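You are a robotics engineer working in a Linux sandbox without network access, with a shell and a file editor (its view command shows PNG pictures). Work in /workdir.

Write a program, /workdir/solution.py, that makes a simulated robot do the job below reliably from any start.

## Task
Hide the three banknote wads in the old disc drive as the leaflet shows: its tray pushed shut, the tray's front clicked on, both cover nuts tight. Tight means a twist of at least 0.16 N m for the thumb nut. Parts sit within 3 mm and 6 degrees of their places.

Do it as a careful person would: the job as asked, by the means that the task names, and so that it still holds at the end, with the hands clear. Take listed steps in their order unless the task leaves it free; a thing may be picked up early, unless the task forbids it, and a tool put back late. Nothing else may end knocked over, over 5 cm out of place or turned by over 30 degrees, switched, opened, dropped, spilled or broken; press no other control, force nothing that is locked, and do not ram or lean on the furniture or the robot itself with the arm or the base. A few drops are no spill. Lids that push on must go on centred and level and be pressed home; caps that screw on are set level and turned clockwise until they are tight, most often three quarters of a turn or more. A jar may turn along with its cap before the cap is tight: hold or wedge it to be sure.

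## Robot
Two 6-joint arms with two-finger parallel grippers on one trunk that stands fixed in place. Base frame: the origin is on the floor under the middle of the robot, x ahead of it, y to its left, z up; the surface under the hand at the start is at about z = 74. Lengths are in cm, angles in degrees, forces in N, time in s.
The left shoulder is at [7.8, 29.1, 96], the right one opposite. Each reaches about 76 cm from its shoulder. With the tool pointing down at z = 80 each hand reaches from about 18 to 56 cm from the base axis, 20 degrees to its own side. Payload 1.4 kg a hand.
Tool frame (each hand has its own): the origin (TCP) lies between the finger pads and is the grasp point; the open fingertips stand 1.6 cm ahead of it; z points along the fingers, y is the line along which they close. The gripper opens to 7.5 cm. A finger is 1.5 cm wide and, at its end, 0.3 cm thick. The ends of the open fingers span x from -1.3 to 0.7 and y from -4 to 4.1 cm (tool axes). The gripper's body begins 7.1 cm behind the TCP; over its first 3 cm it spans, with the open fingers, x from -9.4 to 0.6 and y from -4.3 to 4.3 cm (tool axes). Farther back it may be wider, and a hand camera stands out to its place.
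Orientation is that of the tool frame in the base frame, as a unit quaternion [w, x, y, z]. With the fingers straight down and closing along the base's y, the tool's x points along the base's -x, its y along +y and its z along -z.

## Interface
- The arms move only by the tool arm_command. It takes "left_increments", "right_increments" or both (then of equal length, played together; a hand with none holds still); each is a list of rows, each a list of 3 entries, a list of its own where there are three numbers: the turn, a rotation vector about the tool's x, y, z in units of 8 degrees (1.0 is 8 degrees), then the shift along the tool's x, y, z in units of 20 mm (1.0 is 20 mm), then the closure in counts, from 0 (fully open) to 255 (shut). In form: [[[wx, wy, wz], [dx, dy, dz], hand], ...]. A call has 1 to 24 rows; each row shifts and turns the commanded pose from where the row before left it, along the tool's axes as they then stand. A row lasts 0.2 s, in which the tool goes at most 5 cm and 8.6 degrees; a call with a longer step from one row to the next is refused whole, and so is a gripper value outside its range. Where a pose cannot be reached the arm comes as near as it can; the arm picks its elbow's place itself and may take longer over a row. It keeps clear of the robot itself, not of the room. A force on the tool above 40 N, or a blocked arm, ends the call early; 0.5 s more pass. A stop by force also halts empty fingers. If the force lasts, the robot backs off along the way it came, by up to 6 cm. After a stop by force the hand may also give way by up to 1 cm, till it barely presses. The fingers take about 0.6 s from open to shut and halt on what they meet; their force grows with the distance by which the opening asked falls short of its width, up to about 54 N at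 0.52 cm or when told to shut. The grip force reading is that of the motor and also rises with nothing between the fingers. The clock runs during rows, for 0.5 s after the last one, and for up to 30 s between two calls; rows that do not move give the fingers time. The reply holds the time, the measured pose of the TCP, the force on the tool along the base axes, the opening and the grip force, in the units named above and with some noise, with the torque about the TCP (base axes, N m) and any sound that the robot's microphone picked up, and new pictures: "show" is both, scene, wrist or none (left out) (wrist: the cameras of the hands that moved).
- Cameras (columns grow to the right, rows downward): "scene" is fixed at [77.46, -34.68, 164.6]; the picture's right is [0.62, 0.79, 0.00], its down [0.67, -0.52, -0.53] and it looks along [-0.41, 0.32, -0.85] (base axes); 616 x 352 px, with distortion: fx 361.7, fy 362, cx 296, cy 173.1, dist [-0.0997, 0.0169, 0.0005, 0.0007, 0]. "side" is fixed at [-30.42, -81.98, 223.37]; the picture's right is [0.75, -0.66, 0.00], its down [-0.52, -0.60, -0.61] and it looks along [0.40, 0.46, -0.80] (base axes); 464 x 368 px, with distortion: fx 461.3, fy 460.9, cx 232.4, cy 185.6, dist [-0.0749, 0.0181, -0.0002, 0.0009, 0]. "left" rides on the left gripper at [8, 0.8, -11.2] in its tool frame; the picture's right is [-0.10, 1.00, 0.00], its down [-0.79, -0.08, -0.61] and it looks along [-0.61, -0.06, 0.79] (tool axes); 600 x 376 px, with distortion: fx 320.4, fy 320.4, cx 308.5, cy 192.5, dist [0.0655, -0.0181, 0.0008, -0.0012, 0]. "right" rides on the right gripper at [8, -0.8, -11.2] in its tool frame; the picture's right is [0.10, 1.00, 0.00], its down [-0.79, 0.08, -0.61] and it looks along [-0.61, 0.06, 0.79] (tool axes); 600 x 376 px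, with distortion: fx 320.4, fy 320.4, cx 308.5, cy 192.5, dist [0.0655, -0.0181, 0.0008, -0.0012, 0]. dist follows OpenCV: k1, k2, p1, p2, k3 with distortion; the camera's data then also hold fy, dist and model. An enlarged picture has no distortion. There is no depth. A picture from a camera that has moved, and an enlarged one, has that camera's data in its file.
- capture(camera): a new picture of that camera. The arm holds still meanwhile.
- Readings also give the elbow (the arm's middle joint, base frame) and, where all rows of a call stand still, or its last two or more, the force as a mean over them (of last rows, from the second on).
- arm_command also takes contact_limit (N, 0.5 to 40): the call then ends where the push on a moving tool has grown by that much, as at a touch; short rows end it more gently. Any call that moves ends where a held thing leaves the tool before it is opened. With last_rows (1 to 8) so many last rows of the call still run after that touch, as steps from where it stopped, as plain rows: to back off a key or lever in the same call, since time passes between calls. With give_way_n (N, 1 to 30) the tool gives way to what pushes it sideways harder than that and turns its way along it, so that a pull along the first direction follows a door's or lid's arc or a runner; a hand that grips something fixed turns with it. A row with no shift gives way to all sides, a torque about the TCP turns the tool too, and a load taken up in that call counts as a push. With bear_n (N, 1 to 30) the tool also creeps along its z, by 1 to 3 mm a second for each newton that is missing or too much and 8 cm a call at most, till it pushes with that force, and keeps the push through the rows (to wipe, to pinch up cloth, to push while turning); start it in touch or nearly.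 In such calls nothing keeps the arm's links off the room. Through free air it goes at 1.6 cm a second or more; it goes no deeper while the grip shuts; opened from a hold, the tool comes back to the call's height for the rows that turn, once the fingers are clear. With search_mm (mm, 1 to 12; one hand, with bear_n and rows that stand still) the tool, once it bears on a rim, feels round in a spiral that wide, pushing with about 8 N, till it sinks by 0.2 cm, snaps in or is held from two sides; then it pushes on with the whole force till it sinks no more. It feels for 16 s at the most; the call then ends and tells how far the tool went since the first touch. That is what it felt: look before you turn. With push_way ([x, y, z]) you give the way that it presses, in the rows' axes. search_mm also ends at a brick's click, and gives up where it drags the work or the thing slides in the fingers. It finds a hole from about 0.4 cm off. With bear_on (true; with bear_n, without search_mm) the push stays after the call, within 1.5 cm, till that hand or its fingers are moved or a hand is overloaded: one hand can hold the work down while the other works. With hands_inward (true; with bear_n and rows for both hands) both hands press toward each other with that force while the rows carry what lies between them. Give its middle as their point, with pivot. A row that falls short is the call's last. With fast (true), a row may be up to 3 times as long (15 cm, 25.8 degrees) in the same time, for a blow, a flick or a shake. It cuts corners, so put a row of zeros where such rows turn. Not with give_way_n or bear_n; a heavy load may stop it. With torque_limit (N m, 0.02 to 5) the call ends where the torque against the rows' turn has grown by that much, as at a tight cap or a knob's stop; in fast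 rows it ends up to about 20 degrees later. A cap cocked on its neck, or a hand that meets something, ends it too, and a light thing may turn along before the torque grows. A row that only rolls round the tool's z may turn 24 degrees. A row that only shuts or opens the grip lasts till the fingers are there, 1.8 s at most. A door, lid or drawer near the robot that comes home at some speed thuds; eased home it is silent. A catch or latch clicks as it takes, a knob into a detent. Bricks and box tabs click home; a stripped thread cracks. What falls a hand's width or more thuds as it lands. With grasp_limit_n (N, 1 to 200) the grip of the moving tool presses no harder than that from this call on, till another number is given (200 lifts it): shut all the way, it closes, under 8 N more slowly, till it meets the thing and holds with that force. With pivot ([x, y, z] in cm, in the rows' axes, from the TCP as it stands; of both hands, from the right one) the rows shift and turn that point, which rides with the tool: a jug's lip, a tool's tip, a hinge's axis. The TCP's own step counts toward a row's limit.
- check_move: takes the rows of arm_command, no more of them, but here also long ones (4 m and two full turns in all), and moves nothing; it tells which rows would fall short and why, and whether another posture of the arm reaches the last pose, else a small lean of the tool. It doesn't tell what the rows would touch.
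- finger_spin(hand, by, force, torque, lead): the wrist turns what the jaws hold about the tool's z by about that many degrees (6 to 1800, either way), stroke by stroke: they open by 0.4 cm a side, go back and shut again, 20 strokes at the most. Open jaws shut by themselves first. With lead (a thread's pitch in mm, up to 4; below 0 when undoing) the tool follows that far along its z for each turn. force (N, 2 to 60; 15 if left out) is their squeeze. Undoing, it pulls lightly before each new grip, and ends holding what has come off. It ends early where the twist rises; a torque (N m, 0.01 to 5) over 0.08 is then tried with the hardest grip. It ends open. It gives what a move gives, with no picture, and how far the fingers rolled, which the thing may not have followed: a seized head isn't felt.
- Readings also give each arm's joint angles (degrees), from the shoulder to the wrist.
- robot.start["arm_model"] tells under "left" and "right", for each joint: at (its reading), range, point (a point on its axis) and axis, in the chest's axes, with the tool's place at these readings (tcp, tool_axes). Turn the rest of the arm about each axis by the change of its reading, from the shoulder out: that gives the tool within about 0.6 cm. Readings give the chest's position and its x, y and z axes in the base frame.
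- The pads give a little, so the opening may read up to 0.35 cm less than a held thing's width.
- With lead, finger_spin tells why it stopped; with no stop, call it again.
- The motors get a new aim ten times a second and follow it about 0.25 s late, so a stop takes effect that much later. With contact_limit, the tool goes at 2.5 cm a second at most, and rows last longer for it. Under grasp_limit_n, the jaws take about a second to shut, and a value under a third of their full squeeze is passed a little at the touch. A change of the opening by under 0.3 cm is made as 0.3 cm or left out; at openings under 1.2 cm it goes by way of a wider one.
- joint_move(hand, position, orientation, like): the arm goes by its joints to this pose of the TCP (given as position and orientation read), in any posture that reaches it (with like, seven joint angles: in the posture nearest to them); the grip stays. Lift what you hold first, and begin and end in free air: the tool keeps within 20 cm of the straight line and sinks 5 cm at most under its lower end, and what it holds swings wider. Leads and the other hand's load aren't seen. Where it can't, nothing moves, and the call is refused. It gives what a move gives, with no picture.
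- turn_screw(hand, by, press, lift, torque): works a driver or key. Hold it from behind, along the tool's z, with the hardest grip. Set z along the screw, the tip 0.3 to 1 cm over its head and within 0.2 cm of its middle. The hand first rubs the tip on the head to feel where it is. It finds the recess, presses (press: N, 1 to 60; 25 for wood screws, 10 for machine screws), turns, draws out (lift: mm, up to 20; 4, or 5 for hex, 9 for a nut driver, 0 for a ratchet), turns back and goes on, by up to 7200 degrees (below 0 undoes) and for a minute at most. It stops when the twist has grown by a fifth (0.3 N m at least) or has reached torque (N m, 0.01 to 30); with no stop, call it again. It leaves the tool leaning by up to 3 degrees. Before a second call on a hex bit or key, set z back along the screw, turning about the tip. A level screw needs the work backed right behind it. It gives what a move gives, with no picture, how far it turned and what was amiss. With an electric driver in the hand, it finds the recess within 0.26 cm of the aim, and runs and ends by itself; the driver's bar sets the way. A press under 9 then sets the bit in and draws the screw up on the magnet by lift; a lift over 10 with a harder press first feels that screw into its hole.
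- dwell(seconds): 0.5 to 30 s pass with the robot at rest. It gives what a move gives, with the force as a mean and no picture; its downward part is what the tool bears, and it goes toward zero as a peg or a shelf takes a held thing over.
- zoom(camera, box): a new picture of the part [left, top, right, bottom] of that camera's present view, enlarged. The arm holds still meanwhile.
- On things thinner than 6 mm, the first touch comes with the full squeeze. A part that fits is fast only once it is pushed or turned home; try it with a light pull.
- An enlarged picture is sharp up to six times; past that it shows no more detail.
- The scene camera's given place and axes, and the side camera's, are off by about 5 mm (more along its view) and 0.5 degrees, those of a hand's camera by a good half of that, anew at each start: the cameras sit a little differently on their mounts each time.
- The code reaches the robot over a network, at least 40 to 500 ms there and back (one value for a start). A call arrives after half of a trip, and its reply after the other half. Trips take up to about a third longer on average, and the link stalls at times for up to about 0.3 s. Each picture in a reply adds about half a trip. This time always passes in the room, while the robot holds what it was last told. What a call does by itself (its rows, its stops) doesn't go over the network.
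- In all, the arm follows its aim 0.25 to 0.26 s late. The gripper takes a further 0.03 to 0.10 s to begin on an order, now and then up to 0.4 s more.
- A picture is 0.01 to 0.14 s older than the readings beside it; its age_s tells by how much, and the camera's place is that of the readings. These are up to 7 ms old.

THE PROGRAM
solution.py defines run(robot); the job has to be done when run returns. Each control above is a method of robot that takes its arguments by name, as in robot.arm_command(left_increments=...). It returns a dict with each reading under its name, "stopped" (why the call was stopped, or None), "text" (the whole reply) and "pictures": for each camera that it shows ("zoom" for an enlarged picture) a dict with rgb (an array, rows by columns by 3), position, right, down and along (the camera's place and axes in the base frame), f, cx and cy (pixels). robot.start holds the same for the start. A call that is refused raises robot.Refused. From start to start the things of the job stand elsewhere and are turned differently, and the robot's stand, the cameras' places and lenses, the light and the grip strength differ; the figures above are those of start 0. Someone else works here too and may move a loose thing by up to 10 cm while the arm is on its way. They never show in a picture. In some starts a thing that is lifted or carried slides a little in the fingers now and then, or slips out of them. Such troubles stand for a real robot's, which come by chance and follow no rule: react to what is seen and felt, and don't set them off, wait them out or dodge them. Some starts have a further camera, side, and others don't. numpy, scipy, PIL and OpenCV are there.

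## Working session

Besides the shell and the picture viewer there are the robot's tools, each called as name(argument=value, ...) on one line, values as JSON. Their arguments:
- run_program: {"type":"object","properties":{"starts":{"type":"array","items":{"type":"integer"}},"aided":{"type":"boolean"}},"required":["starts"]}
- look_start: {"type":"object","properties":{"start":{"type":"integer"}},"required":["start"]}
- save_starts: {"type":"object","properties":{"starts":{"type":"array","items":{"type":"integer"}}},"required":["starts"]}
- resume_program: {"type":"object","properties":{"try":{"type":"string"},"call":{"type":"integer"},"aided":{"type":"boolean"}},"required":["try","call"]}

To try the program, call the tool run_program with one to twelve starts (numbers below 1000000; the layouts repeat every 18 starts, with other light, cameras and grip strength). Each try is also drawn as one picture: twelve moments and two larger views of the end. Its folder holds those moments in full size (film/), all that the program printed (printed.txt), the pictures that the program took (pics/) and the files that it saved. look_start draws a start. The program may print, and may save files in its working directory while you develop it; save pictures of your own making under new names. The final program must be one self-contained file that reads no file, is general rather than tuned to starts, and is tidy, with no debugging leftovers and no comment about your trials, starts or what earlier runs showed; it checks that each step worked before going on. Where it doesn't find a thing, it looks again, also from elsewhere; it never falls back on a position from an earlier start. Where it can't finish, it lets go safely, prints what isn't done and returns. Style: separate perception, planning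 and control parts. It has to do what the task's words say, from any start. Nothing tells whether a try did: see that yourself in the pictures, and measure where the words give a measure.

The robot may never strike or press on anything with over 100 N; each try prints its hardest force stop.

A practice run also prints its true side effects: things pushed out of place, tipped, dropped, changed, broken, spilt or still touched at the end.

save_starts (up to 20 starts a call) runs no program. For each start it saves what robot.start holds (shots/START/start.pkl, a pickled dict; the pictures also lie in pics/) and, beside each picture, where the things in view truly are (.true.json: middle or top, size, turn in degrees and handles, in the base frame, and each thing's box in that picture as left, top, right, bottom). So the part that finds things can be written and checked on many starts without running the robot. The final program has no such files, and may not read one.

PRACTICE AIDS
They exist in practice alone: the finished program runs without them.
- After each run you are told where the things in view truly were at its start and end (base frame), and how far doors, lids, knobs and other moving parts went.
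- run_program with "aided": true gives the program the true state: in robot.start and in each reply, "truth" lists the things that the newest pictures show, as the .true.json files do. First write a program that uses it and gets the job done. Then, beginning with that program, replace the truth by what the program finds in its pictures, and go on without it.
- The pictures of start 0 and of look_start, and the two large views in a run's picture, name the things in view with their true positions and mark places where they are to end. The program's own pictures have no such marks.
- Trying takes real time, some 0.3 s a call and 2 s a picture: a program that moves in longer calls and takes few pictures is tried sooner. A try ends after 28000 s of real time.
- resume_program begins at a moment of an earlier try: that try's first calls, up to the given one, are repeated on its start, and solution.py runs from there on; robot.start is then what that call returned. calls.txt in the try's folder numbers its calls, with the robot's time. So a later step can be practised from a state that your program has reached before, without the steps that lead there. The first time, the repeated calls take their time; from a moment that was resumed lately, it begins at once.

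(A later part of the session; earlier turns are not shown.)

run_program(starts=[90,91,92,93,94,95,96,97,98,99,100,101])

```text
start 90: the program ran to its end; ended at 1170 s after 731 calls; force stops 0; side effects: none; picture: runs/040_start90/film.png
truly, at the start (base frame, cm): green banknote wad middle [30.6, 33.5, 75.3], turned -90.0 degrees; green banknote wad middle [30.6, 24.5, 75.3], turned -90.0 degrees; dummy circuit card middle [47.3, -30.5, 76.1], turned -90.0 degrees; slim banknote wad middle [32.3, -30.0, 75.8], turned -90.0 degrees; drive cover middle [45.3, 28.1, 76.1], turned -90.0 degrees; tray front middle [28.8, 4.8, 75.4], turned 13.0 degrees; thumb nut middle [29.3, -10.5, 75.5], turned -90.0 degrees; thumb nut middle [30.8, -17.9, 75.5], turned 38.0 degrees; old drive tray middle [43.3, -12.8, 78.0], slid to 12.5 (shut 0.0, open 12.5); blue parts board middle [39.8, 0.0, 74.8], turned -90.0 degrees; old disc drive middle [43.3, 3.0, 77.3], turned -90.0 degrees; disc drive leaflet middle [70.6, 3.1, 87.3], turned -91.0 degrees
truly, at the end (base frame, cm): green banknote wad middle [43.3, 5.6, 75.6], turned -90.0 degrees; green banknote wad middle [43.3, -1.4, 75.6], turned -90.0 degrees; dummy circuit card middle [43.4, 2.5, 76.9], turned -90.0 degrees; slim banknote wad middle [43.2, -0.1, 78.1], turned -91.0 degrees; drive cover middle [43.4, 3.1, 79.1], turned -90.0 degrees; tray front middle [43.3, -7.7, 78.3], turned -90.0 degrees; thumb nut middle [38.1, 11.8, 79.9], turned 16.0 degrees; thumb nut middle [48.5, 11.7, 79.9], turned 108.0 degrees
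truly, parts that move: old drive tray slides from 0 (shut) to 125 (open) mm: 125 at the start, -0 to 125 on the way, 0 at the end
284 snap
731 end 731 cpu 103

start 91: the program ran to its end; ended at 1478 s after 875 calls; force stops 0; side effects: none; picture: runs/040_start91/film.png
truly, at the start (base frame, cm): green banknote wad middle [25.6, 23.5, 75.3], turned -90.0 degrees; green banknote wad middle [25.6, 14.5, 75.3], turned -90.0 degrees; dummy circuit card middle [42.3, -40.5, 76.1], turned -90.0 degrees; slim banknote wad middle [27.3, -40.0, 75.8], turned -90.0 degrees; drive cover middle [40.3, 18.1, 76.1], turned -90.0 degrees; tray front middle [22.2, -7.7, 75.4], turned 70.0 degrees; thumb nut middle [24.3, -20.5, 75.5], turned -90.0 degrees; thumb nut middle [24.3, -26.5, 75.5], turned -90.0 degrees; old drive tray middle [38.3, -22.8, 78.0], slid to 12.5 (shut 0.0, open 12.5); blue parts board middle [34.8, -10.0, 74.8], turned -90.0 degrees; old disc drive middle [38.3, -7.0, 77.3], turned -90.0 degrees; disc drive leaflet middle [65.4, 1.6, 87.3], turned -90.0 degrees
truly, at the end (base frame, cm): green banknote wad middle [38.3, -4.4, 75.6], turned -91.0 degrees; green banknote wad middle [38.3, -11.5, 75.6], turned -90.0 degrees; dummy circuit card middle [38.4, -7.5, 76.9], turned -90.0 degrees; slim banknote wad middle [38.3, -10.0, 78.1], turned -91.0 degrees; drive cover middle [38.3, -6.9, 79.1], turned -90.0 degrees; tray front middle [38.3, -17.7, 78.3], turned -90.0 degrees; thumb nut middle [33.2, 1.7, 79.9], turned -107.0 degrees; thumb nut middle [43.6, 1.7, 79.9], turned 68.0 degrees; old drive tray middle [38.3, -10.3, 78.0], slid to 0.0 (shut 0.0, open 12.5); blue parts board middle [34.8, -10.0, 74.8], turned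 -90.0 degrees; old disc drive middle [38.3, -7.0, 77.3], turned -90.0 degrees
truly, parts that move: old drive tray slides from 0 (shut) to 125 (open) mm: 125 at the start, -0 to 125 on the way, 0 at the end
264 Starting over: stopped in row 7 (right hand): the held thing left the tool; the commanded pose is now the measured one
408 snap
875 end 875 cpu 153

start 92: the program ran to its end; ended at 1652 s after 887 calls; force stops 0; side effects: none; picture: runs/040_start92/film.png
truly, at the start (base frame, cm): green banknote wad middle [36.3, 25.0, 75.3], turned -73.0 degrees; green banknote wad middle [34.2, 15.5, 75.3], turned 95.0 degrees; dummy circuit card middle [52.3, -40.5, 76.1], turned -90.0 degrees; slim banknote wad middle [37.3, -40.0, 75.8], turned -90.0 degrees; drive cover middle [50.3, 18.1, 76.1], turned -90.0 degrees; tray front middle [34.2, -7.0, 75.6], turned -180.0 degrees; thumb nut middle [34.3, -20.5, 75.5], turned -90.0 degrees; thumb nut middle [34.3, -26.5, 75.5], turned -90.0 degrees; blue parts board middle [44.8, -10.0, 74.8], turned -90.0 degrees; old drive tray middle [48.3, -22.8, 78.0], slid to 12.5 (shut 0.0, open 12.5); old disc drive middle [48.3, -7.0, 77.3], turned -90.0 degrees; disc drive leaflet middle [71.8, -13.1, 87.3], turned -91.0 degrees
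truly, at the end (base frame, cm): green banknote wad middle [48.3, -4.4, 75.6], turned -90.0 degrees; green banknote wad middle [48.4, -11.4, 75.6], turned -90.0 degrees; dummy circuit card middle [48.3, -7.5, 76.9], turned -90.0 degrees; slim banknote wad middle [48.3, -10.1, 78.1], turned -91.0 degrees; drive cover middle [48.3, -6.8, 79.1], turned -90.0 degrees; tray front middle [48.3, -17.6, 78.3], turned -90.0 degrees; thumb nut middle [43.1, 1.8, 79.9], turned 135.0 degrees; thumb nut middle [53.5, 1.8, 79.9], turned 10.0 degrees; old drive tray middle [48.3, -10.2, 78.0], slid to 0.0 (shut 0.0, open 12.5)
truly, parts that move: old drive tray slides from 0 (shut) to 125 (open) mm: 125 at the start, -0 to 125 on the way, 0 at the end
363 snap
887 end 887 cpu 121

start 93: the program ran to its end; ended at 812 s after 396 calls; force stops 0; side effects: none; picture: runs/040_start93/film.png
truly, at the start (base frame, cm): green banknote wad middle [36.4, 35.1, 75.3], turned -104.0 degrees; green banknote wad middle [37.0, 24.3, 75.3], turned 171.0 degrees; dummy circuit card middle [52.3, -30.5, 76.1], turned -90.0 degrees; slim banknote wad middle [37.3, -30.0, 75.8], turned -90.0 degrees; drive cover middle [50.3, 28.1, 76.1], turned -90.0 degrees; tray front middle [34.1, 3.0, 75.6], turned -180.0 degrees; thumb nut middle [34.3, -10.5, 75.5], turned -90.0 degrees; thumb nut middle [35.0, -17.3, 75.5], turned 96.0 degrees; old drive tray middle [48.3, -12.8, 78.0], slid to 12.5 (shut 0.0, open 12.5); blue parts board middle [44.8, 0.0, 74.8], turned -90.0 degrees; old disc drive middle [48.3, 3.0, 77.3], turned -90.0 degrees
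truly, at the end (base frame, cm): green banknote wad middle [48.3, 5.7, 75.6], turned -90.0 degrees; dummy circuit card middle [48.4, 2.5, 76.9], turned -90.0 degrees; slim banknote wad middle [48.4, 0.0, 78.1], turned -90.0 degrees; drive cover middle [50.3, 28.2, 76.1], turned -90.0 degrees; tray front middle [48.3, -7.6, 78.5], turned -90.0 degrees; thumb nut middle [34.3, -10.5, 75.5], turned -90.0 degrees; thumb nut middle [35.0, -17.3, 75.5], turned 96.0 degrees
truly, parts that move: old drive tray slides from 0 (shut) to 125 (open) mm: 125 at the start, 0 to 125 on the way, 0 at the end
395 Stopped: the hands cannot stand the tray front up. Not done: tray front clicked on; cover on; first nut tight; second nut tight
396 end 396 cpu 251

start 94: the program ran to its end; ended at 428 s after 412 calls; force stops 0; side effects: drive card is still touched; picture: runs/040_start94/film.png
truly, at the start (base frame, cm): green banknote wad middle [40.6, 38.5, 75.3], turned -90.0 degrees; green banknote wad middle [40.0, 31.1, 75.3], turned 83.0 degrees; dummy circuit card middle [57.3, -25.5, 76.1], turned -90.0 degrees; slim banknote wad middle [42.3, -25.0, 75.8], turned -90.0 degrees; drive cover middle [55.3, 33.2, 76.1], turned -90.0 degrees; tray front middle [39.1, 8.0, 75.6], turned -180.0 degrees; thumb nut middle [38.3, -4.0, 75.5], turned 31.0 degrees; thumb nut middle [37.6, -10.7, 75.5], turned -13.0 degrees; old drive tray middle [53.3, -7.8, 78.0], slid to 12.5 (shut 0.0, open 12.5); blue parts board middle [49.8, 5.0, 74.8], turned -90.0 degrees; old disc drive middle [53.3, 8.0, 77.3], turned -90.0 degrees
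truly, at the end (base frame, cm): green banknote wad middle [53.4, 10.6, 75.6], turned -90.0 degrees; green banknote wad middle [53.4, 3.6, 75.6], turned -90.0 degrees; dummy circuit card middle [53.4, 8.0, 77.9], turned -90.0 degrees; slim banknote wad middle [42.3, -25.0, 75.8], turned -90.0 degrees; drive cover middle [55.3, 33.2, 76.1], turned -90.0 degrees; tray front middle [39.2, 8.0, 75.6], turned -180.0 degrees; thumb nut middle [38.3, -4.0, 75.5], turned 31.0 degrees; thumb nut middle [37.6, -10.7, 75.5], turned -13.0 degrees; old disc drive middle [53.3, 8.0, 77.3], turned -90.0 degrees; blue parts board middle [49.8, 5.0, 74.8], turned -90.0 degrees; old drive tray middle [53.3, -7.8, 78.0], slid to 12.5 (shut 0.0, open 12.5); disc drive leaflet middle [79.6, 3.4, 87.3], turned -89.0 degrees
truly, parts that move: old drive tray slides from 0 (shut) to 125 (open) mm: 125 at the start, 125 to 125 on the way, 125 at the end
412 Stopped: there is no place to lay the circuit card down. Not done: circuit card onto its posts; tray pushed shut; slim wad into the tray; tray front clicked on; cover on; first nut tight; second nut tight
412 The hands are not clear: there is no place to lay the circuit card down
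412 end 412 cpu 97

start 95: the program ran to its end; ended at 1610 s after 726 calls; force stops 0; side effects: none; picture: runs/040_start95/film.png
truly, at the start (base frame, cm): green banknote wad middle [40.3, 25.4, 75.3], turned -81.0 degrees; green banknote wad middle [41.5, 12.6, 75.3], turned 144.0 degrees; dummy circuit card middle [57.3, -40.5, 76.1], turned -90.0 degrees; slim banknote wad middle [42.3, -40.0, 75.8], turned -90.0 degrees; drive cover middle [55.3, 18.1, 76.1], turned -90.0 degrees; tray front middle [39.2, -7.0, 75.6], turned 180.0 degrees; thumb nut middle [41.0, -22.5, 75.5], turned 96.0 degrees; thumb nut middle [39.3, -26.5, 75.5], turned -90.0 degrees; old drive tray middle [53.3, -22.8, 78.0], slid to 12.5 (shut 0.0, open 12.5); blue parts board middle [49.8, -10.0, 74.8], turned -90.0 degrees; old disc drive middle [53.3, -7.0, 77.3], turned -90.0 degrees
truly, at the end (base frame, cm): green banknote wad middle [53.2, -4.4, 75.6], turned -90.0 degrees; green banknote wad middle [53.3, -11.3, 75.6], turned -89.0 degrees; dummy circuit card middle [53.4, -7.5, 76.9], turned -90.0 degrees; slim banknote wad middle [53.3, -10.0, 78.1], turned -90.0 degrees; drive cover middle [55.3, 18.1, 76.1], turned -90.0 degrees; tray front middle [53.3, -17.7, 78.5], turned -90.0 degrees; thumb nut middle [41.0, -22.5, 75.5], turned 96.0 degrees; thumb nut middle [39.3, -26.5, 75.5], turned -90.0 degrees
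truly, parts that move: old drive tray slides from 0 (shut) to 125 (open) mm: 125 at the start, -0 to 125 on the way, 0.1 at the end
394 Starting over: stopped in row 16 (right hand): the held thing left the tool; the commanded pose is now the measured one
724 Stopped: no hand can bring the tray front to its place. Not done: tray front clicked on; cover on; first nut tight; second nut tight
726 end 726 cpu 654

start 96: the program ran to its end; ended at 1747 s after 912 calls; force stops 0; side effects: none; picture: runs/040_start96/film.png
truly, at the start (base frame, cm): green banknote wad middle [34.3, 33.5, 75.3], turned 1.0 degrees; green banknote wad middle [34.4, 22.6, 75.3], turned -128.0 degrees; dummy circuit card middle [52.3, -30.5, 76.1], turned -90.0 degrees; slim banknote wad middle [37.3, -30.0, 75.8], turned -90.0 degrees; drive cover middle [50.3, 28.1, 76.1], turned -90.0 degrees; tray front middle [33.0, 3.0, 75.4], turned 130.0 degrees; thumb nut middle [34.0, -12.5, 75.5], turned -166.0 degrees; thumb nut middle [34.3, -16.5, 75.5], turned -90.0 degrees; old drive tray middle [48.3, -12.8, 78.0], slid to 12.5 (shut 0.0, open 12.5); blue parts board middle [44.8, 0.0, 74.8], turned -90.0 degrees; old disc drive middle [48.3, 3.0, 77.3], turned -90.0 degrees; disc drive leaflet middle [73.6, 8.7, 87.3], turned -95.0 degrees
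truly, at the end (base frame, cm): green banknote wad middle [48.4, 5.6, 75.6], turned -91.0 degrees; green banknote wad middle [48.4, -1.4, 75.6], turned -90.0 degrees; dummy circuit card middle [48.4, 2.4, 76.9], turned -90.0 degrees; slim banknote wad middle [48.3, 0.0, 78.1], turned -90.0 degrees; drive cover middle [48.3, 3.1, 79.1], turned -90.0 degrees; tray front middle [48.3, -7.7, 78.3], turned -90.0 degrees; thumb nut middle [43.2, 11.7, 79.9], turned -148.0 degrees; thumb nut middle [53.6, 11.7, 79.9], turned -51.0 degrees
truly, parts that move: old drive tray slides from 0 (shut) to 125 (open) mm: 125 at the start, -0 to 125 on the way, 0 at the end
230 Starting over: stopped in row 3 (right hand): the held thing left the tool; the commanded pose is now the measured one
353 Starting over: stopped in row 7 (right hand): the held thing left the tool; the commanded pose is now the measured one
470 snap
724 Starting over: stopped in row 1 (left hand): the held thing left the tool; the commanded pose is now the measured one
912 end 912 cpu 134

start 97: the program ran to its end; ended at 1603 s after 978 calls; force stops 0; side effects: none; picture: runs/040_start97/film.png
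truly, at the start (base frame, cm): green banknote wad middle [30.6, 28.5, 75.3], turned -90.0 degrees; green banknote wad middle [30.6, 19.5, 75.3], turned -90.0 degrees; dummy circuit card middle [47.3, -35.5, 76.1], turned -90.0 degrees; slim banknote wad middle [32.3, -35.0, 75.8], turned -90.0 degrees; drive cover middle [45.3, 23.1, 76.1], turned -90.0 degrees; tray front middle [27.5, -3.4, 75.4], turned -86.0 degrees; thumb nut middle [29.3, -15.5, 75.5], turned -90.0 degrees; thumb nut middle [29.3, -21.5, 75.5], turned -90.0 degrees; old drive tray middle [43.3, -17.8, 78.0], slid to 12.5 (shut 0.0, open 12.5); blue parts board middle [39.8, -5.0, 74.8], turned -90.0 degrees; old disc drive middle [43.3, -2.0, 77.3], turned -90.0 degrees; disc drive leaflet middle [69.1, -12.2, 87.3], turned -96.0 degrees
truly, at the end (base frame, cm): green banknote wad middle [47.2, -0.2, 75.6], turned -94.0 degrees; green banknote wad middle [46.7, -7.1, 75.6], turned -94.0 degrees; dummy circuit card middle [47.0, -3.4, 76.9], turned -94.0 degrees; slim banknote wad middle [46.8, -5.9, 78.1], turned -94.0 degrees; drive cover middle [47.1, -2.5, 79.1], turned -94.0 degrees; tray front middle [46.3, -13.4, 78.3], turned -94.0 degrees; thumb nut middle [42.5, 6.3, 79.9], turned -134.0 degrees; thumb nut middle [52.9, 5.5, 79.9], turned -76.0 degrees
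truly, parts that move: old drive tray slides from 0 (shut) to 125 (open) mm: 125 at the start, -0 to 125 on the way, 0 at the end
69 Starting over: stopped in row 5 (left hand): the held thing left the tool; the commanded pose is now the measured one
353 snap
685 Starting over: the thumb nut has slid in the fingers
723 Starting over: the drive is not seen where it should be
978 end 978 cpu 198

start 98: the program ran to its end; ended at 1309 s after 854 calls; force stops 0; side effects: none; picture: runs/040_start98/film.png
truly, at the start (base frame, cm): green banknote wad middle [36.7, 23.5, 75.3], turned -94.0 degrees; green banknote wad middle [35.6, 14.5, 75.3], turned -90.0 degrees; dummy circuit card middle [52.3, -40.5, 76.1], turned -90.0 degrees; slim banknote wad middle [37.3, -40.0, 75.8], turned -90.0 degrees; drive cover middle [50.3, 18.1, 76.1], turned -90.0 degrees; tray front middle [34.2, -7.0, 75.6], turned 180.0 degrees; thumb nut middle [34.3, -20.5, 75.5], turned -90.0 degrees; thumb nut middle [34.3, -26.5, 75.5], turned -90.0 degrees; old drive tray middle [48.3, -22.8, 78.0], slid to 12.5 (shut 0.0, open 12.5); blue parts board middle [44.8, -10.0, 74.8], turned -90.0 degrees; old disc drive middle [48.3, -7.0, 77.3], turned -90.0 degrees; disc drive leaflet middle [73.4, -10.3, 87.3], turned -95.0 degrees
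truly, at the end (base frame, cm): green banknote wad middle [48.4, -4.3, 75.6], turned -90.0 degrees; green banknote wad middle [48.4, -11.3, 75.6], turned -90.0 degrees; dummy circuit card middle [48.4, -7.6, 76.9], turned -90.0 degrees; slim banknote wad middle [48.4, -10.0, 78.1], turned -90.0 degrees; drive cover middle [48.4, -6.8, 79.1], turned -90.0 degrees; tray front middle [48.4, -17.7, 78.3], turned -90.0 degrees; thumb nut middle [43.2, 1.7, 79.9], turned -79.0 degrees; thumb nut middle [53.6, 1.7, 79.9], turned -140.0 degrees; old drive tray middle [48.4, -10.3, 78.0], slid to 0.0 (shut 0.0, open 12.5)
truly, parts that move: old drive tray slides from 0 (shut) to 125 (open) mm: 125 at the start, -0 to 125 on the way, 0 at the end
353 snap
854 end 854 cpu 122

start 99: the program ran to its end; ended at 1603 s after 897 calls; force stops 0; side effects: none; picture: runs/040_start99/film.png
truly, at the start (base frame, cm): green banknote wad middle [35.6, 28.5, 75.3], turned -90.0 degrees; green banknote wad middle [35.6, 19.5, 75.3], turned -90.0 degrees; dummy circuit card middle [52.3, -35.5, 76.1], turned -90.0 degrees; slim banknote wad middle [37.3, -35.0, 75.8], turned -90.0 degrees; drive cover middle [50.3, 23.1, 76.1], turned -90.0 degrees; tray front middle [34.2, -2.0, 75.6], turned 180.0 degrees; thumb nut middle [34.3, -15.5, 75.5], turned -90.0 degrees; thumb nut middle [32.7, -21.1, 75.5], turned -90.0 degrees; old drive tray middle [48.3, -17.8, 78.0], slid to 12.5 (shut 0.0, open 12.5); blue parts board middle [44.8, -5.0, 74.8], turned -90.0 degrees; old disc drive middle [48.3, -2.0, 77.3], turned -90.0 degrees
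truly, at the end (base frame, cm): green banknote wad middle [48.4, 0.6, 75.6], turned -91.0 degrees; green banknote wad middle [48.3, -6.4, 75.6], turned -91.0 degrees; dummy circuit card middle [48.4, -2.6, 76.9], turned -90.0 degrees; slim banknote wad middle [48.3, -5.1, 78.1], turned -91.0 degrees; drive cover middle [48.4, -1.9, 79.1], turned -90.0 degrees; tray front middle [48.3, -12.7, 78.3], turned -90.0 degrees; thumb nut middle [43.2, 6.7, 79.9], turned 10.0 degrees; thumb nut middle [53.6, 6.7, 79.9], turned -135.0 degrees
truly, parts that move: old drive tray slides from 0 (shut) to 125 (open) mm: 125 at the start, -0 to 125 on the way, 0 at the end
261 Starting over: stopped in row 10 (right hand): the held thing left the tool; the commanded pose is now the measured one
415 snap
897 end 897 cpu 142

start 100: the program did not end by itself; ended at 1163 s after 826 calls; force stops 0; side effects: drive nut is still touched; picture: runs/040_start100/film.png
truly, at the start (base frame, cm): green banknote wad middle [41.3, 22.7, 75.3], turned 77.0 degrees; green banknote wad middle [40.6, 14.5, 75.3], turned -90.0 degrees; dummy circuit card middle [57.3, -40.5, 76.1], turned -90.0 degrees; slim banknote wad middle [42.3, -40.0, 75.8], turned -90.0 degrees; drive cover middle [55.3, 18.1, 76.1], turned -90.0 degrees; tray front middle [40.6, -8.1, 75.4], turned -25.0 degrees; thumb nut middle [40.5, -22.0, 75.5], turned 178.0 degrees; thumb nut middle [39.3, -26.5, 75.5], turned -90.0 degrees; old drive tray middle [53.3, -22.8, 78.0], slid to 12.5 (shut 0.0, open 12.5); blue parts board middle [49.8, -10.0, 74.8], turned -90.0 degrees; old disc drive middle [53.3, -7.0, 77.3], turned -90.0 degrees
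truly, at the end (base frame, cm): green banknote wad middle [53.2, -4.3, 75.6], turned -89.0 degrees; green banknote wad middle [53.2, -11.3, 75.6], turned -89.0 degrees; dummy circuit card middle [53.2, -7.5, 76.9], turned -90.0 degrees; slim banknote wad middle [53.3, -10.1, 78.1], turned -90.0 degrees; drive cover middle [53.3, -6.8, 79.1], turned -90.0 degrees; tray front middle [53.2, -17.6, 78.3], turned -91.0 degrees; thumb nut middle [48.0, 1.8, 79.9], turned 133.0 degrees; thumb nut middle [58.2, 1.7, 85.1], turned -118.0 degrees; old disc drive middle [53.2, -6.9, 77.3], turned -90.0 degrees; old drive tray middle [53.2, -10.2, 78.0], slid to 0.0 (shut 0.0, open 12.5); blue parts board middle [49.8, -10.0, 74.8], turned -90.0 degrees; disc drive leaflet middle [77.1, -6.9, 87.3], turned -88.0 degrees
truly, parts that move: old drive tray slides from 0 (shut) to 125 (open) mm: 125 at the start, -0 to 125 on the way, 0 at the end
460 snap
825 Starting over: the thumb nut has slid in the fingers

start 101: the program ran to its end; ended at 1449 s after 746 calls; force stops 0; side effects: none; picture: runs/040_start101/film.png
truly, at the start (base frame, cm): green banknote wad middle [28.7, 17.6, 75.3], turned -47.0 degrees; green banknote wad middle [30.6, 9.5, 75.3], turned -90.0 degrees; dummy circuit card middle [47.3, -45.5, 76.1], turned -90.0 degrees; slim banknote wad middle [32.3, -45.0, 75.8], turned -90.0 degrees; drive cover middle [45.3, 13.1, 76.1], turned -90.0 degrees; tray front middle [29.2, -12.0, 75.6], turned 180.0 degrees; thumb nut middle [29.3, -25.5, 75.5], turned -90.0 degrees; thumb nut middle [29.3, -31.5, 75.5], turned -90.0 degrees; old drive tray middle [43.3, -27.8, 78.0], slid to 12.5 (shut 0.0, open 12.5); blue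 parts board middle [39.8, -15.0, 74.8], turned -90.0 degrees; old disc drive middle [43.3, -12.0, 77.3], turned -90.0 degrees; disc drive leaflet middle [69.9, -15.3, 87.3], turned -80.0 degrees
truly, at the end (base frame, cm): green banknote wad middle [43.4, -9.4, 75.6], turned -89.0 degrees; green banknote wad middle [43.3, -16.3, 75.6], turned -90.0 degrees; dummy circuit card middle [43.3, -12.5, 76.9], turned -90.0 degrees; slim banknote wad middle [43.4, -15.1, 78.1], turned -90.0 degrees; drive cover middle [43.3, -11.7, 79.1], turned -90.0 degrees; tray front middle [43.3, -22.7, 78.3], turned -91.0 degrees; thumb nut middle [38.2, -3.2, 79.9], turned -130.0 degrees; thumb nut middle [48.6, -3.3, 79.9], turned -165.0 degrees; old drive tray middle [43.3, -15.3, 78.0], slid to 0.0 (shut 0.0, open 12.5); blue parts board middle [39.8, -15.0, 74.8], turned -90.0 degrees; old disc drive middle [43.3, -12.0, 77.3], turned -90.0 degrees
truly, parts that move: old drive tray slides from 0 (shut) to 125 (open) mm: 125 at the start, -0 to 125 on the way, 0 at the end
293 snap
746 end 746 cpu 113
```

```bash
cd /workdir && ls runs/040_start100 && tail -30 runs/040_start100/log.txt | cut -c1-220; cat runs/040_start100/printed.txt | tail; tail -3 runs/040_start100/calls.txt | cut -c1-200
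```

```text
calls.txt
film
film.png
log.txt
pics
printed.txt
solution.py
 781        transfer thumb nut -> (<right p35 h90 w2.3> [5.20 8.70 4.40 y-30.0 t0.0] True) (0) 
 781        pick thumb nut <right p35 h90 w2.3>
 786          look right 0.68 [ 0.1   0.07  0.07  0.39 -0.23 -0.04] front:0.64/95 cover:0.87/20 nut:0.35/7 nut:0.86/33[-14.04 -19.60 0.03 y-0.0 t0.0]
 786          round_up_strays 
 786          round_up_strays  -> False (0) 
 788          look right 0.64 [-0.05  0.04 -0.01 -0.02  0.1   0.09] wad:0.00/1 card:0.06/21 front:0.67/62 cover:0.70/7 nut:0.38/6 nut:0.81/36[-14.05 -19.62 0.03 y-0.0 t0.0]
 788          round_up_strays 
 788          round_up_strays  -> False (0) 
 790          settle [-14.05 -20.25 3.80 y90.0 t145.0] 0.15 -> None (1) [ 0.04  0.06  0.07 -0.07 -0.13 -0.08]
 792          look right 0.58 [ 0.04  0.03  0.02  0.06 -0.1   0.06] wad:0.00/1 card:0.02/34 front:0.70/76 cover:0.80/11 nut:0.81/35[-14.06 -19.64 0.03 y0.0 t0.0]
 792          round_up_strays 
 792          round_up_strays  -> False (0) 
 793          settle [-14.06 -20.27 2.00 y90.0 t145.0] 0.09 2.00 -> None (1) [ 0.03 -0.07  0.06  0.01 -0.1  -0.28]
 794          shut 60 -> None (1) (2.17, 51.5)
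 796          look right 0.58 [ 0.04  0.    0.01  0.02 -0.07 -0.02] wad:0.00/1 card:0.19/25 front:0.65/101 cover:0.79/27 nut*:0.82/25[-13.79 -19.79 2.56 y-0.3 t0.4]
 796        pick  -> True (15) 
 796      fetch  -> [5.20 8.70 4.40 y-30.0 t0.0] (15) 
 796      line_up thumb nut [5.20 8.70 4.40 y-30.0 t0.0] [[0.   0.   2.2 ] [0.   0.   1.25]]
 798        look right 0.69 [-0.09  0.04 -0.05  0.04  0.18  0.05] cover:0.83/38 nut:0.18/10 nut*:0.82/25[5.42 8.95 8.12 y-29.8 t0.9]
 800        settle [4.94 8.26 8.45 y60.3 t145.6] 0.15 1.16 3 -> None (2) [-0.07 -0.06 -0.14  0.32 -0.43  0.02]
 801        look right 0.62 [-0.01 -0.01 -0.02 -0.02 -0.01  0.03] cover:0.69/42 nut:0.25/14 nut*:0.86/25[5.16 8.73 6.45 y-30.0 t0.7]
 802        settle [4.95 8.27 7.50 y60.3 t145.7] 0.15 1.16 3 -> None (1) [-0.05  0.07 -0.29  0.32 -0.48 -0.18]
 803        look right 0.60 [-0.05  0.06  0.04  0.04  0.02  0.03] cover:0.69/44 nut:0.18/16 nut*:0.87/25[5.08 8.58 5.83 y-29.8 t0.9]
 813        settle [4.95 8.28 7.49 y60.3 t145.8] 0.06 1.16 -> None (10) [-0.22 -0.14 -0.28 -0.33  0.61  0.09]
 814        look right 0.67 [ 0.07 -0.1  -0.04 -0.09 -0.08 -0.07] cover:0.75/38 nut:0.19/8 nut*:0.84/25[5.55 8.74 6.04 y-30.2 t1.2]
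 824        settle [4.96 8.29 7.50 y60.3 t146.0] 0.06 1.16 -> None (10) [ 0.15  0.02  0.4   0.23 -0.52 -0.1 ]
 825        look right 0.62 [ 0.03 -0.02  0.02  0.04 -0.06  0.03] cover:0.65/41 nut:0.26/16 nut*:0.87/24[5.17 8.79 5.17 y-30.1 t8.6]
Starting over: the thumb nut has slid in the fingers
 825  regroup 
===== 9 second nut tight call 826 cpu 120
460 snap
825 Starting over: the thumb nut has slid in the fingers
824 1160.4 s arm_command
825 1161.2 s arm_command
826 1162.8 s arm_command
```

```bash
cd /workdir && awk '/===== 6/{f=1} f' runs/040_start93/log.txt | cut -c1-200 | head -120
```

```text
===== 6 tray front clicked on call 232 cpu 91
 232  click_on tray front
 232    set_on_pins tray front
 232      fetch tray front
 232        is_upright tray front
 232          inspect tray front
 232            view_from .. [-27.9    0.05  17.93]
 236              look left 0.77 [-0.09  0.01 -0.22  0.34  0.22 -0.11] card:0.00/4 wad:0.66/41[0.10 -3.07 2.97 y-0.1 t0.1] front:0.86/124 cover:0.72/14 nut:0.77/21 nut:0.73/23
 236            view_from  -> View (4) 
 236            view_from .. [-0.46 -0.05 17.95]
 239              look left 0.78 [ 0.01 -0.17 -0.03 -0.05 -0.27 -0.13] front:0.73/85 nut:0.78/19 nut:0.79/19
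 239            view_from  -> View (3) 
 239        is_upright  -> True (7) 
 239        transfer tray front -> (<left p30 h90 w1.21> [0.00 -10.66 3.44 y-90.0 t0.0] True) (0) 
 239        pick tray front <left p30 h90 w1.21>
 241          look left 0.77 [ 0.05  0.14 -0.05  0.38 -0.15  0.15] wad:0.89/55 front:0.50/56[-14.07 -0.06 0.78 y179.0 t0.0] nut:0.75/20 nut:0.68/15
 241          round_up_strays 
 241          round_up_strays  -> False (0) 
 243          look left 0.68 [-0.1  -0.1  -0.04 -0.08 -0.01 -0.32] wad:0.62/31 front:0.50/77[-14.16 -0.02 0.78 y179.7 t0.0] nut:0.76/18 nut:0.78/12
 243          round_up_strays 
 243          round_up_strays  -> False (0) 
 245          settle [-14.16 0.53 4.23 y-90.3 t150.0] 0.15 -> None (1) [-0.    0.01  0.01 -0.15 -0.33  0.15]
 247          look left 0.65 [-0.02 -0.   -0.04  0.   -0.01 -0.06] wad:0.41/28 front:0.54/81[-14.18 -0.03 0.80 y179.9 t0.0] nut:0.81/17 nut:0.68/5
 247          round_up_strays 
 247          round_up_strays  -> False (0) 
 252          settle [-14.18 0.52 2.44 y-90.1 t150.0] 0.09 2.00 -> None (5) [ 0.   -0.09  0.   -0.19 -0.09 -0.08]
 253          shut 25 -> None (1) (1.1, 22.7)
 255          look left 0.73 [ 0.06  0.06  0.    0.05 -0.01  0.2 ] wad:0.74/37 front*:0.88/55[-14.12 -0.46 3.12 y-179.7 t1.9]
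 255        pick  -> True (16) 
 255        place_aside tray front -> [-9.00 -15.00 0.76 y-150.0 t0.0] (0) 
 255        set_down tray front [-9.00 -15.00 0.76 y-150.0 t0.0]
 257          look left 0.76 [-0.01  0.06 -0.08  0.27 -0.07  0.01] front*:0.89/55[-9.21 -14.99 2.48 y-150.1 t0.6] nut:0.83/46 nut:0.77/32
 258          settle [-9.49 -14.21 3.43 y-60.2 t151.2] 0.15 7.18 3 -> None (1) [ 0.04  0.01 -0.24 -0.17 -0.19 -0.15]
 271          lower [-9.49 -14.21 2.08 y-60.2 t151.2] 0 0.50 -> 0.37 (13) [-0.06  0.27 -0.37  0.73  0.38  0.27]
 271          release tray front
 275          look left 0.76 [-0.05 -0.03 -0.04  0.05  0.01 -0.05] front:0.70/58[-9.08 -15.32 0.62 y-150.8 t1.0] nut:0.85/47 nut:0.79/32
 275        is_upright tray front
 275        is_upright  -> True (0) 
 275        transfer tray front -> (<right p5 h90 w1.21> [0.00 -10.66 3.44 y-90.0 t0.0] True) (0) 
 275        pick tray front <right p5 h90 w1.21>
 280          look right 0.77 [ 0.01 -0.17  0.   -0.12 -0.   -0.53] wad:0.61/9 front:0.67/68[-9.10 -15.19 0.68 y-150.9 t0.9] nut:0.78/31 nut:0.78/26
 280          round_up_strays 
 280          round_up_strays  -> False (0) 
 282          look right 0.74 [-0.03  0.03 -0.05  0.01  0.03  0.21] front:0.69/77[-9.11 -15.18 0.68 y-151.1 t1.2] nut:0.70/46 nut:0.76/16
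 282          round_up_strays 
 282          round_up_strays  -> False (0) 
 287          settle [-9.19 -15.09 4.06 y-61.1 t174.2] 0.15 -> None (4) [ 0.11 -0.02 -0.   -0.16 -0.39 -0.27]
 289          look right 0.75 [-0.01 -0.07  0.02  0.01  0.02 -0.01] front:0.71/80[-9.11 -15.17 0.68 y-151.1 t1.3] nut:0.74/49 nut:0.83/34
 289          round_up_strays 
 289          round_up_strays  -> False (0) 
 290          settle [-9.19 -15.08 2.27 y-61.1 t174.1] 0.09 2.00 -> None (1) [-0.01 -0.05 -0.04  0.05 -0.04 -0.18]
 291          shut 25 -> None (1) (1.13, 23.5)
 293          look right 0.78 [ 0.    0.   -0.01  0.02 -0.01 -0.  ] front*:0.80/53[-8.89 -15.17 3.04 y-151.4 t1.7] nut:0.67/45 nut:0.86/32
 293        pick  -> True (18) 
 293      fetch  -> [0.00 -10.66 3.44 y-90.0 t0.0] (61) 
 293      insert tray front [0.00 -10.66 3.79 y-90.0 t0.0] 0.15
 293        line_up tray front [0.00 -10.66 3.79 y-90.0 t0.0] [[ 0.   -0.4   2.3 ] [ 0.   -0.25  0.8 ] [ 0.    0.    0.75]]
 295          look right 0.75 [ 0.09 -0.13  0.04 -0.1  -0.16 -0.16] card:0.56/10 wad:0.75/105 front*:0.83/40[0.23 -11.05 7.41 y-90.3 t0.5]
 296          settle [-0.05 -11.09 7.72 y0.3 t175.8] 0.15 7.18 3 -> None (1) [ 0.02 -0.09 -0.21 -0.11 -0.32 -0.04]
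 297          look right 0.76 [ 0.01 -0.03  0.04  0.06 -0.03 -0.02] card:0.60/9 wad:0.78/106 front*:0.85/40[-0.07 -11.05 6.23 y-89.9 t0.4]
 298          settle [-0.04 -10.94 6.21 y0.3 t175.8] 0.15 7.18 3 -> None (1) [-0.12 -0.02 -0.28  0.15 -0.15 -0.  ]
 299          look right 0.79 [ 0.   -0.01  0.    0.04  0.01 -0.  ] card:0.46/6 wad:0.84/104 front*:0.85/40[0.08 -10.96 4.86 y-90.1 t0.3]
 300          settle [-0.03 -10.70 6.14 y0.3 t175.9] 0.15 7.18 3 -> None (1) [-0.02 -0.11 -0.11 -0.18 -0.16 -0.07]
 301          look right 0.79 [ 0.02 -0.05  0.   -0.05 -0.03  0.01] card:0.53/6 wad:0.85/107 front*:0.81/40[0.07 -10.61 4.56 y-89.9 t0.2]
 304          settle [-0.03 -10.70 6.14 y0.3 t175.9] 0.06 7.18 -> None (3) [ 0.04  0.02 -0.02  0.26 -0.56 -0.06]
 305          look right 0.79 [-0.01  0.02  0.01  0.04  0.01  0.01] card:0.47/6 wad:0.86/107 front*:0.78/39[-0.13 -10.70 4.48 y-89.9 t0.9]
 315          settle [-0.02 -10.70 6.13 y0.3 t175.9] 0.06 7.18 -> None (10) [-0.01  0.1   0.12  0.09 -0.26  0.04]
 316          look right 0.81 [-0.04  0.04 -0.02 -0.    0.06  0.08] card:0.55/6 wad:0.88/104 front*:0.82/39[-0.04 -10.68 4.43 y-89.9 t0.3]
 325        lower [-0.02 -10.70 5.28 y0.3 t175.9] 7.18 -> 0.01 (9) [-0.05 -0.1  -0.01  0.28 -0.32 -0.17]
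 325      insert  -> True (32) 
 325      release tray front
 328      trace right tray front
 329        look right 0.72 [ 0.06  0.03  0.02  0.07 -0.17  0.01] card:0.56/11 wad:0.76/105 front:0.46/50[0.27 -10.64 4.12 y-89.8 t0.4]
 329    set_on_pins tray front
 329      fetch tray front
 329        is_upright tray front
 329        is_upright  -> True (0) 
 329        transfer tray front -> (<right p10 h90 w1.21> [0.00 -10.66 3.44 y-90.0 t0.0] True) (0) 
 329        pick tray front <right p10 h90 w1.21>
 332          look right 0.71 [-0.04 -0.05  0.01 -0.03  0.1   0.02] card:0.60/15 wad:0.76/104 front:0.08/26[0.28 -10.65 4.12 y-89.8 t0.4] cover:0.43/5
 332          find (View) tray front Scene [  0.27 -10.64] 12 5.50 -> False (0) ('[0.27 -10.64 4.12 y-89.8 t0.4]', array([ 0.08, -0.39], dtype=float32))
 332        pick  -> False (3) 
 332        recover tray front
 332          view_from [[ -4.06 -23.64   0.  ] [ -4.06   2.36   0.  ] [  4.61 -23.64   0.  ] [  4.61   2.36   0.  ]] [ -9.38 -10.64  24.14] None
 334            look right 0.77 [-0.06  0.05  0.01 -0.04  0.02  0.15] card:0.80/37 wad:0.77/98 cover:0.85/16
 334          view_from  -> View (2) 
 334          find (View) tray front Scene (0.27 -10.64) (14 21) 5.50 -> True (0) ('[0.06 -10.41 3.89 y-90.0 t76.9]', array([ 0.08, -0.39], dtype=float32))
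 334        is_upright tray front
 334          inspect tray front
 334            view_from .. [ 0.06  3.33 21.06]
 338              look left 0.79 [ 0.05  0.06  0.04  0.11 -0.12  0.11] wad:0.88/22 front:0.70/50[0.01 -10.44 3.91 y-90.2 t77.2] nut:0.61/4 nut:0.80/16
 338            view_from  -> View (4) 
 338            view_from .. [  0.55 -23.51  21.98]
 341              look right 0.73 [ 0.11 -0.21  0.02 -0.42 -0.19 -0.14] card:0.53/17 wad:0.93/75 front:0.20/47[0.58 -9.78 4.74 y-91.9 t107.9] cover:0.87/24 nut:0.78/30
 341            view_from  -> View (3) 
 341            view_from .. [ 0.13  6.87 18.58]
 344              look left 0.81 [-0.02 -0.05  0.05  0.05 -0.08 -0.03] wad:0.82/48 front:0.62/59[-0.03 -10.17 4.09 y-90.2 t93.4] nut:0.79/13 nut:0.77/16
 344            view_from  -> View (3) 
 344            view_from .. [ -0.02 -27.23  18.  ]
 347              look right 0.73 [ 0.02 -0.07  0.02 -0.1  -0.07  0.13] wad:0.94/67 front:0.26/46[-0.05 -10.37 3.90 y-89.2 t73.3] cover:0.84/20 nut:0.78/28
 347            view_from  -> View (3) 
 347        is_upright  -> True (13) 
 347        transfer tray front -> (<right p5 h90 w1.21> [0.00 -10.66 3.44 y-90.0 t0.0] True) (0) 
 347        pick tray front <right p5 h90 w1.21>
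 350          look right 0.71 [-0.06  0.09  0.03  0.09  0.01  0.23] card:0.60/16 wad:0.84/95 front:0.14/48[0.67 -9.87 5.02 y-91.7 t33.1] cover:0.94/55
 350        pick  -> False (3) 
 350        is_upright tray front
 350        is_upright  -> True (0) 
 350        transfer tray front -> (<right p5 h90 w1.21> [0.00 -10.66 3.44 y-90.0 t0.0] True) (0) 
 350        pick tray front <right p5 h90 w1.21>
 352          look right 0.68 [ 0.09 -0.05  0.05 -0.05 -0.24 -0.1 ] card:0.72/17 wad:0.83/95 front:0.19/45[0.72 -9.85 5.02 y-91.4 t33.1] cover:0.93/57
 352          find (View) tray front Scene [ 0.63 -9.64] 12 5.50 -> False (0) ('[0.63 -9.64 5.02 y-91.4 t33.1]', array([ 0.08, -0.39], dtype=float32))
 352        pick  -> False (2) 
 352        recover tray front
 352          view_from [[ -3.7  -22.64   0.  ] [ -3.7    3.36   0.  ] [  4.96 -22.64   0.  ] [  4.96   3.36   0.  ]] [-9.03 -9.64 24.14] None
 354            look right 0.75 [ 0.07 -0.05  0.02  0.04 -0.11 -0.18] card:0.71/17 wad:0.76/104
 354          view_from  -> View (2) 
 354          find (View) tray front Scene (0.63 -9.64) (14 21) 5.50 -> False (0) ('[0.63 -9.64 5.02 y-91.4 t33.1]', array([ 0.08, -0.39], dtype=float32))
 354          view_from [[ -2.33 -17.     0.  ] [ -2.33  15.     0.  ] [  8.33 -17.     0.  ] [  8.33  15.     0.  ]] [-8.88 -1.   29.71] None
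 357            look left 0.78 [-0.1  -0.04  0.06  0.04  0.13 -0.04] card:0.74/50 wad:0.90/70 cover:0.88/57
```

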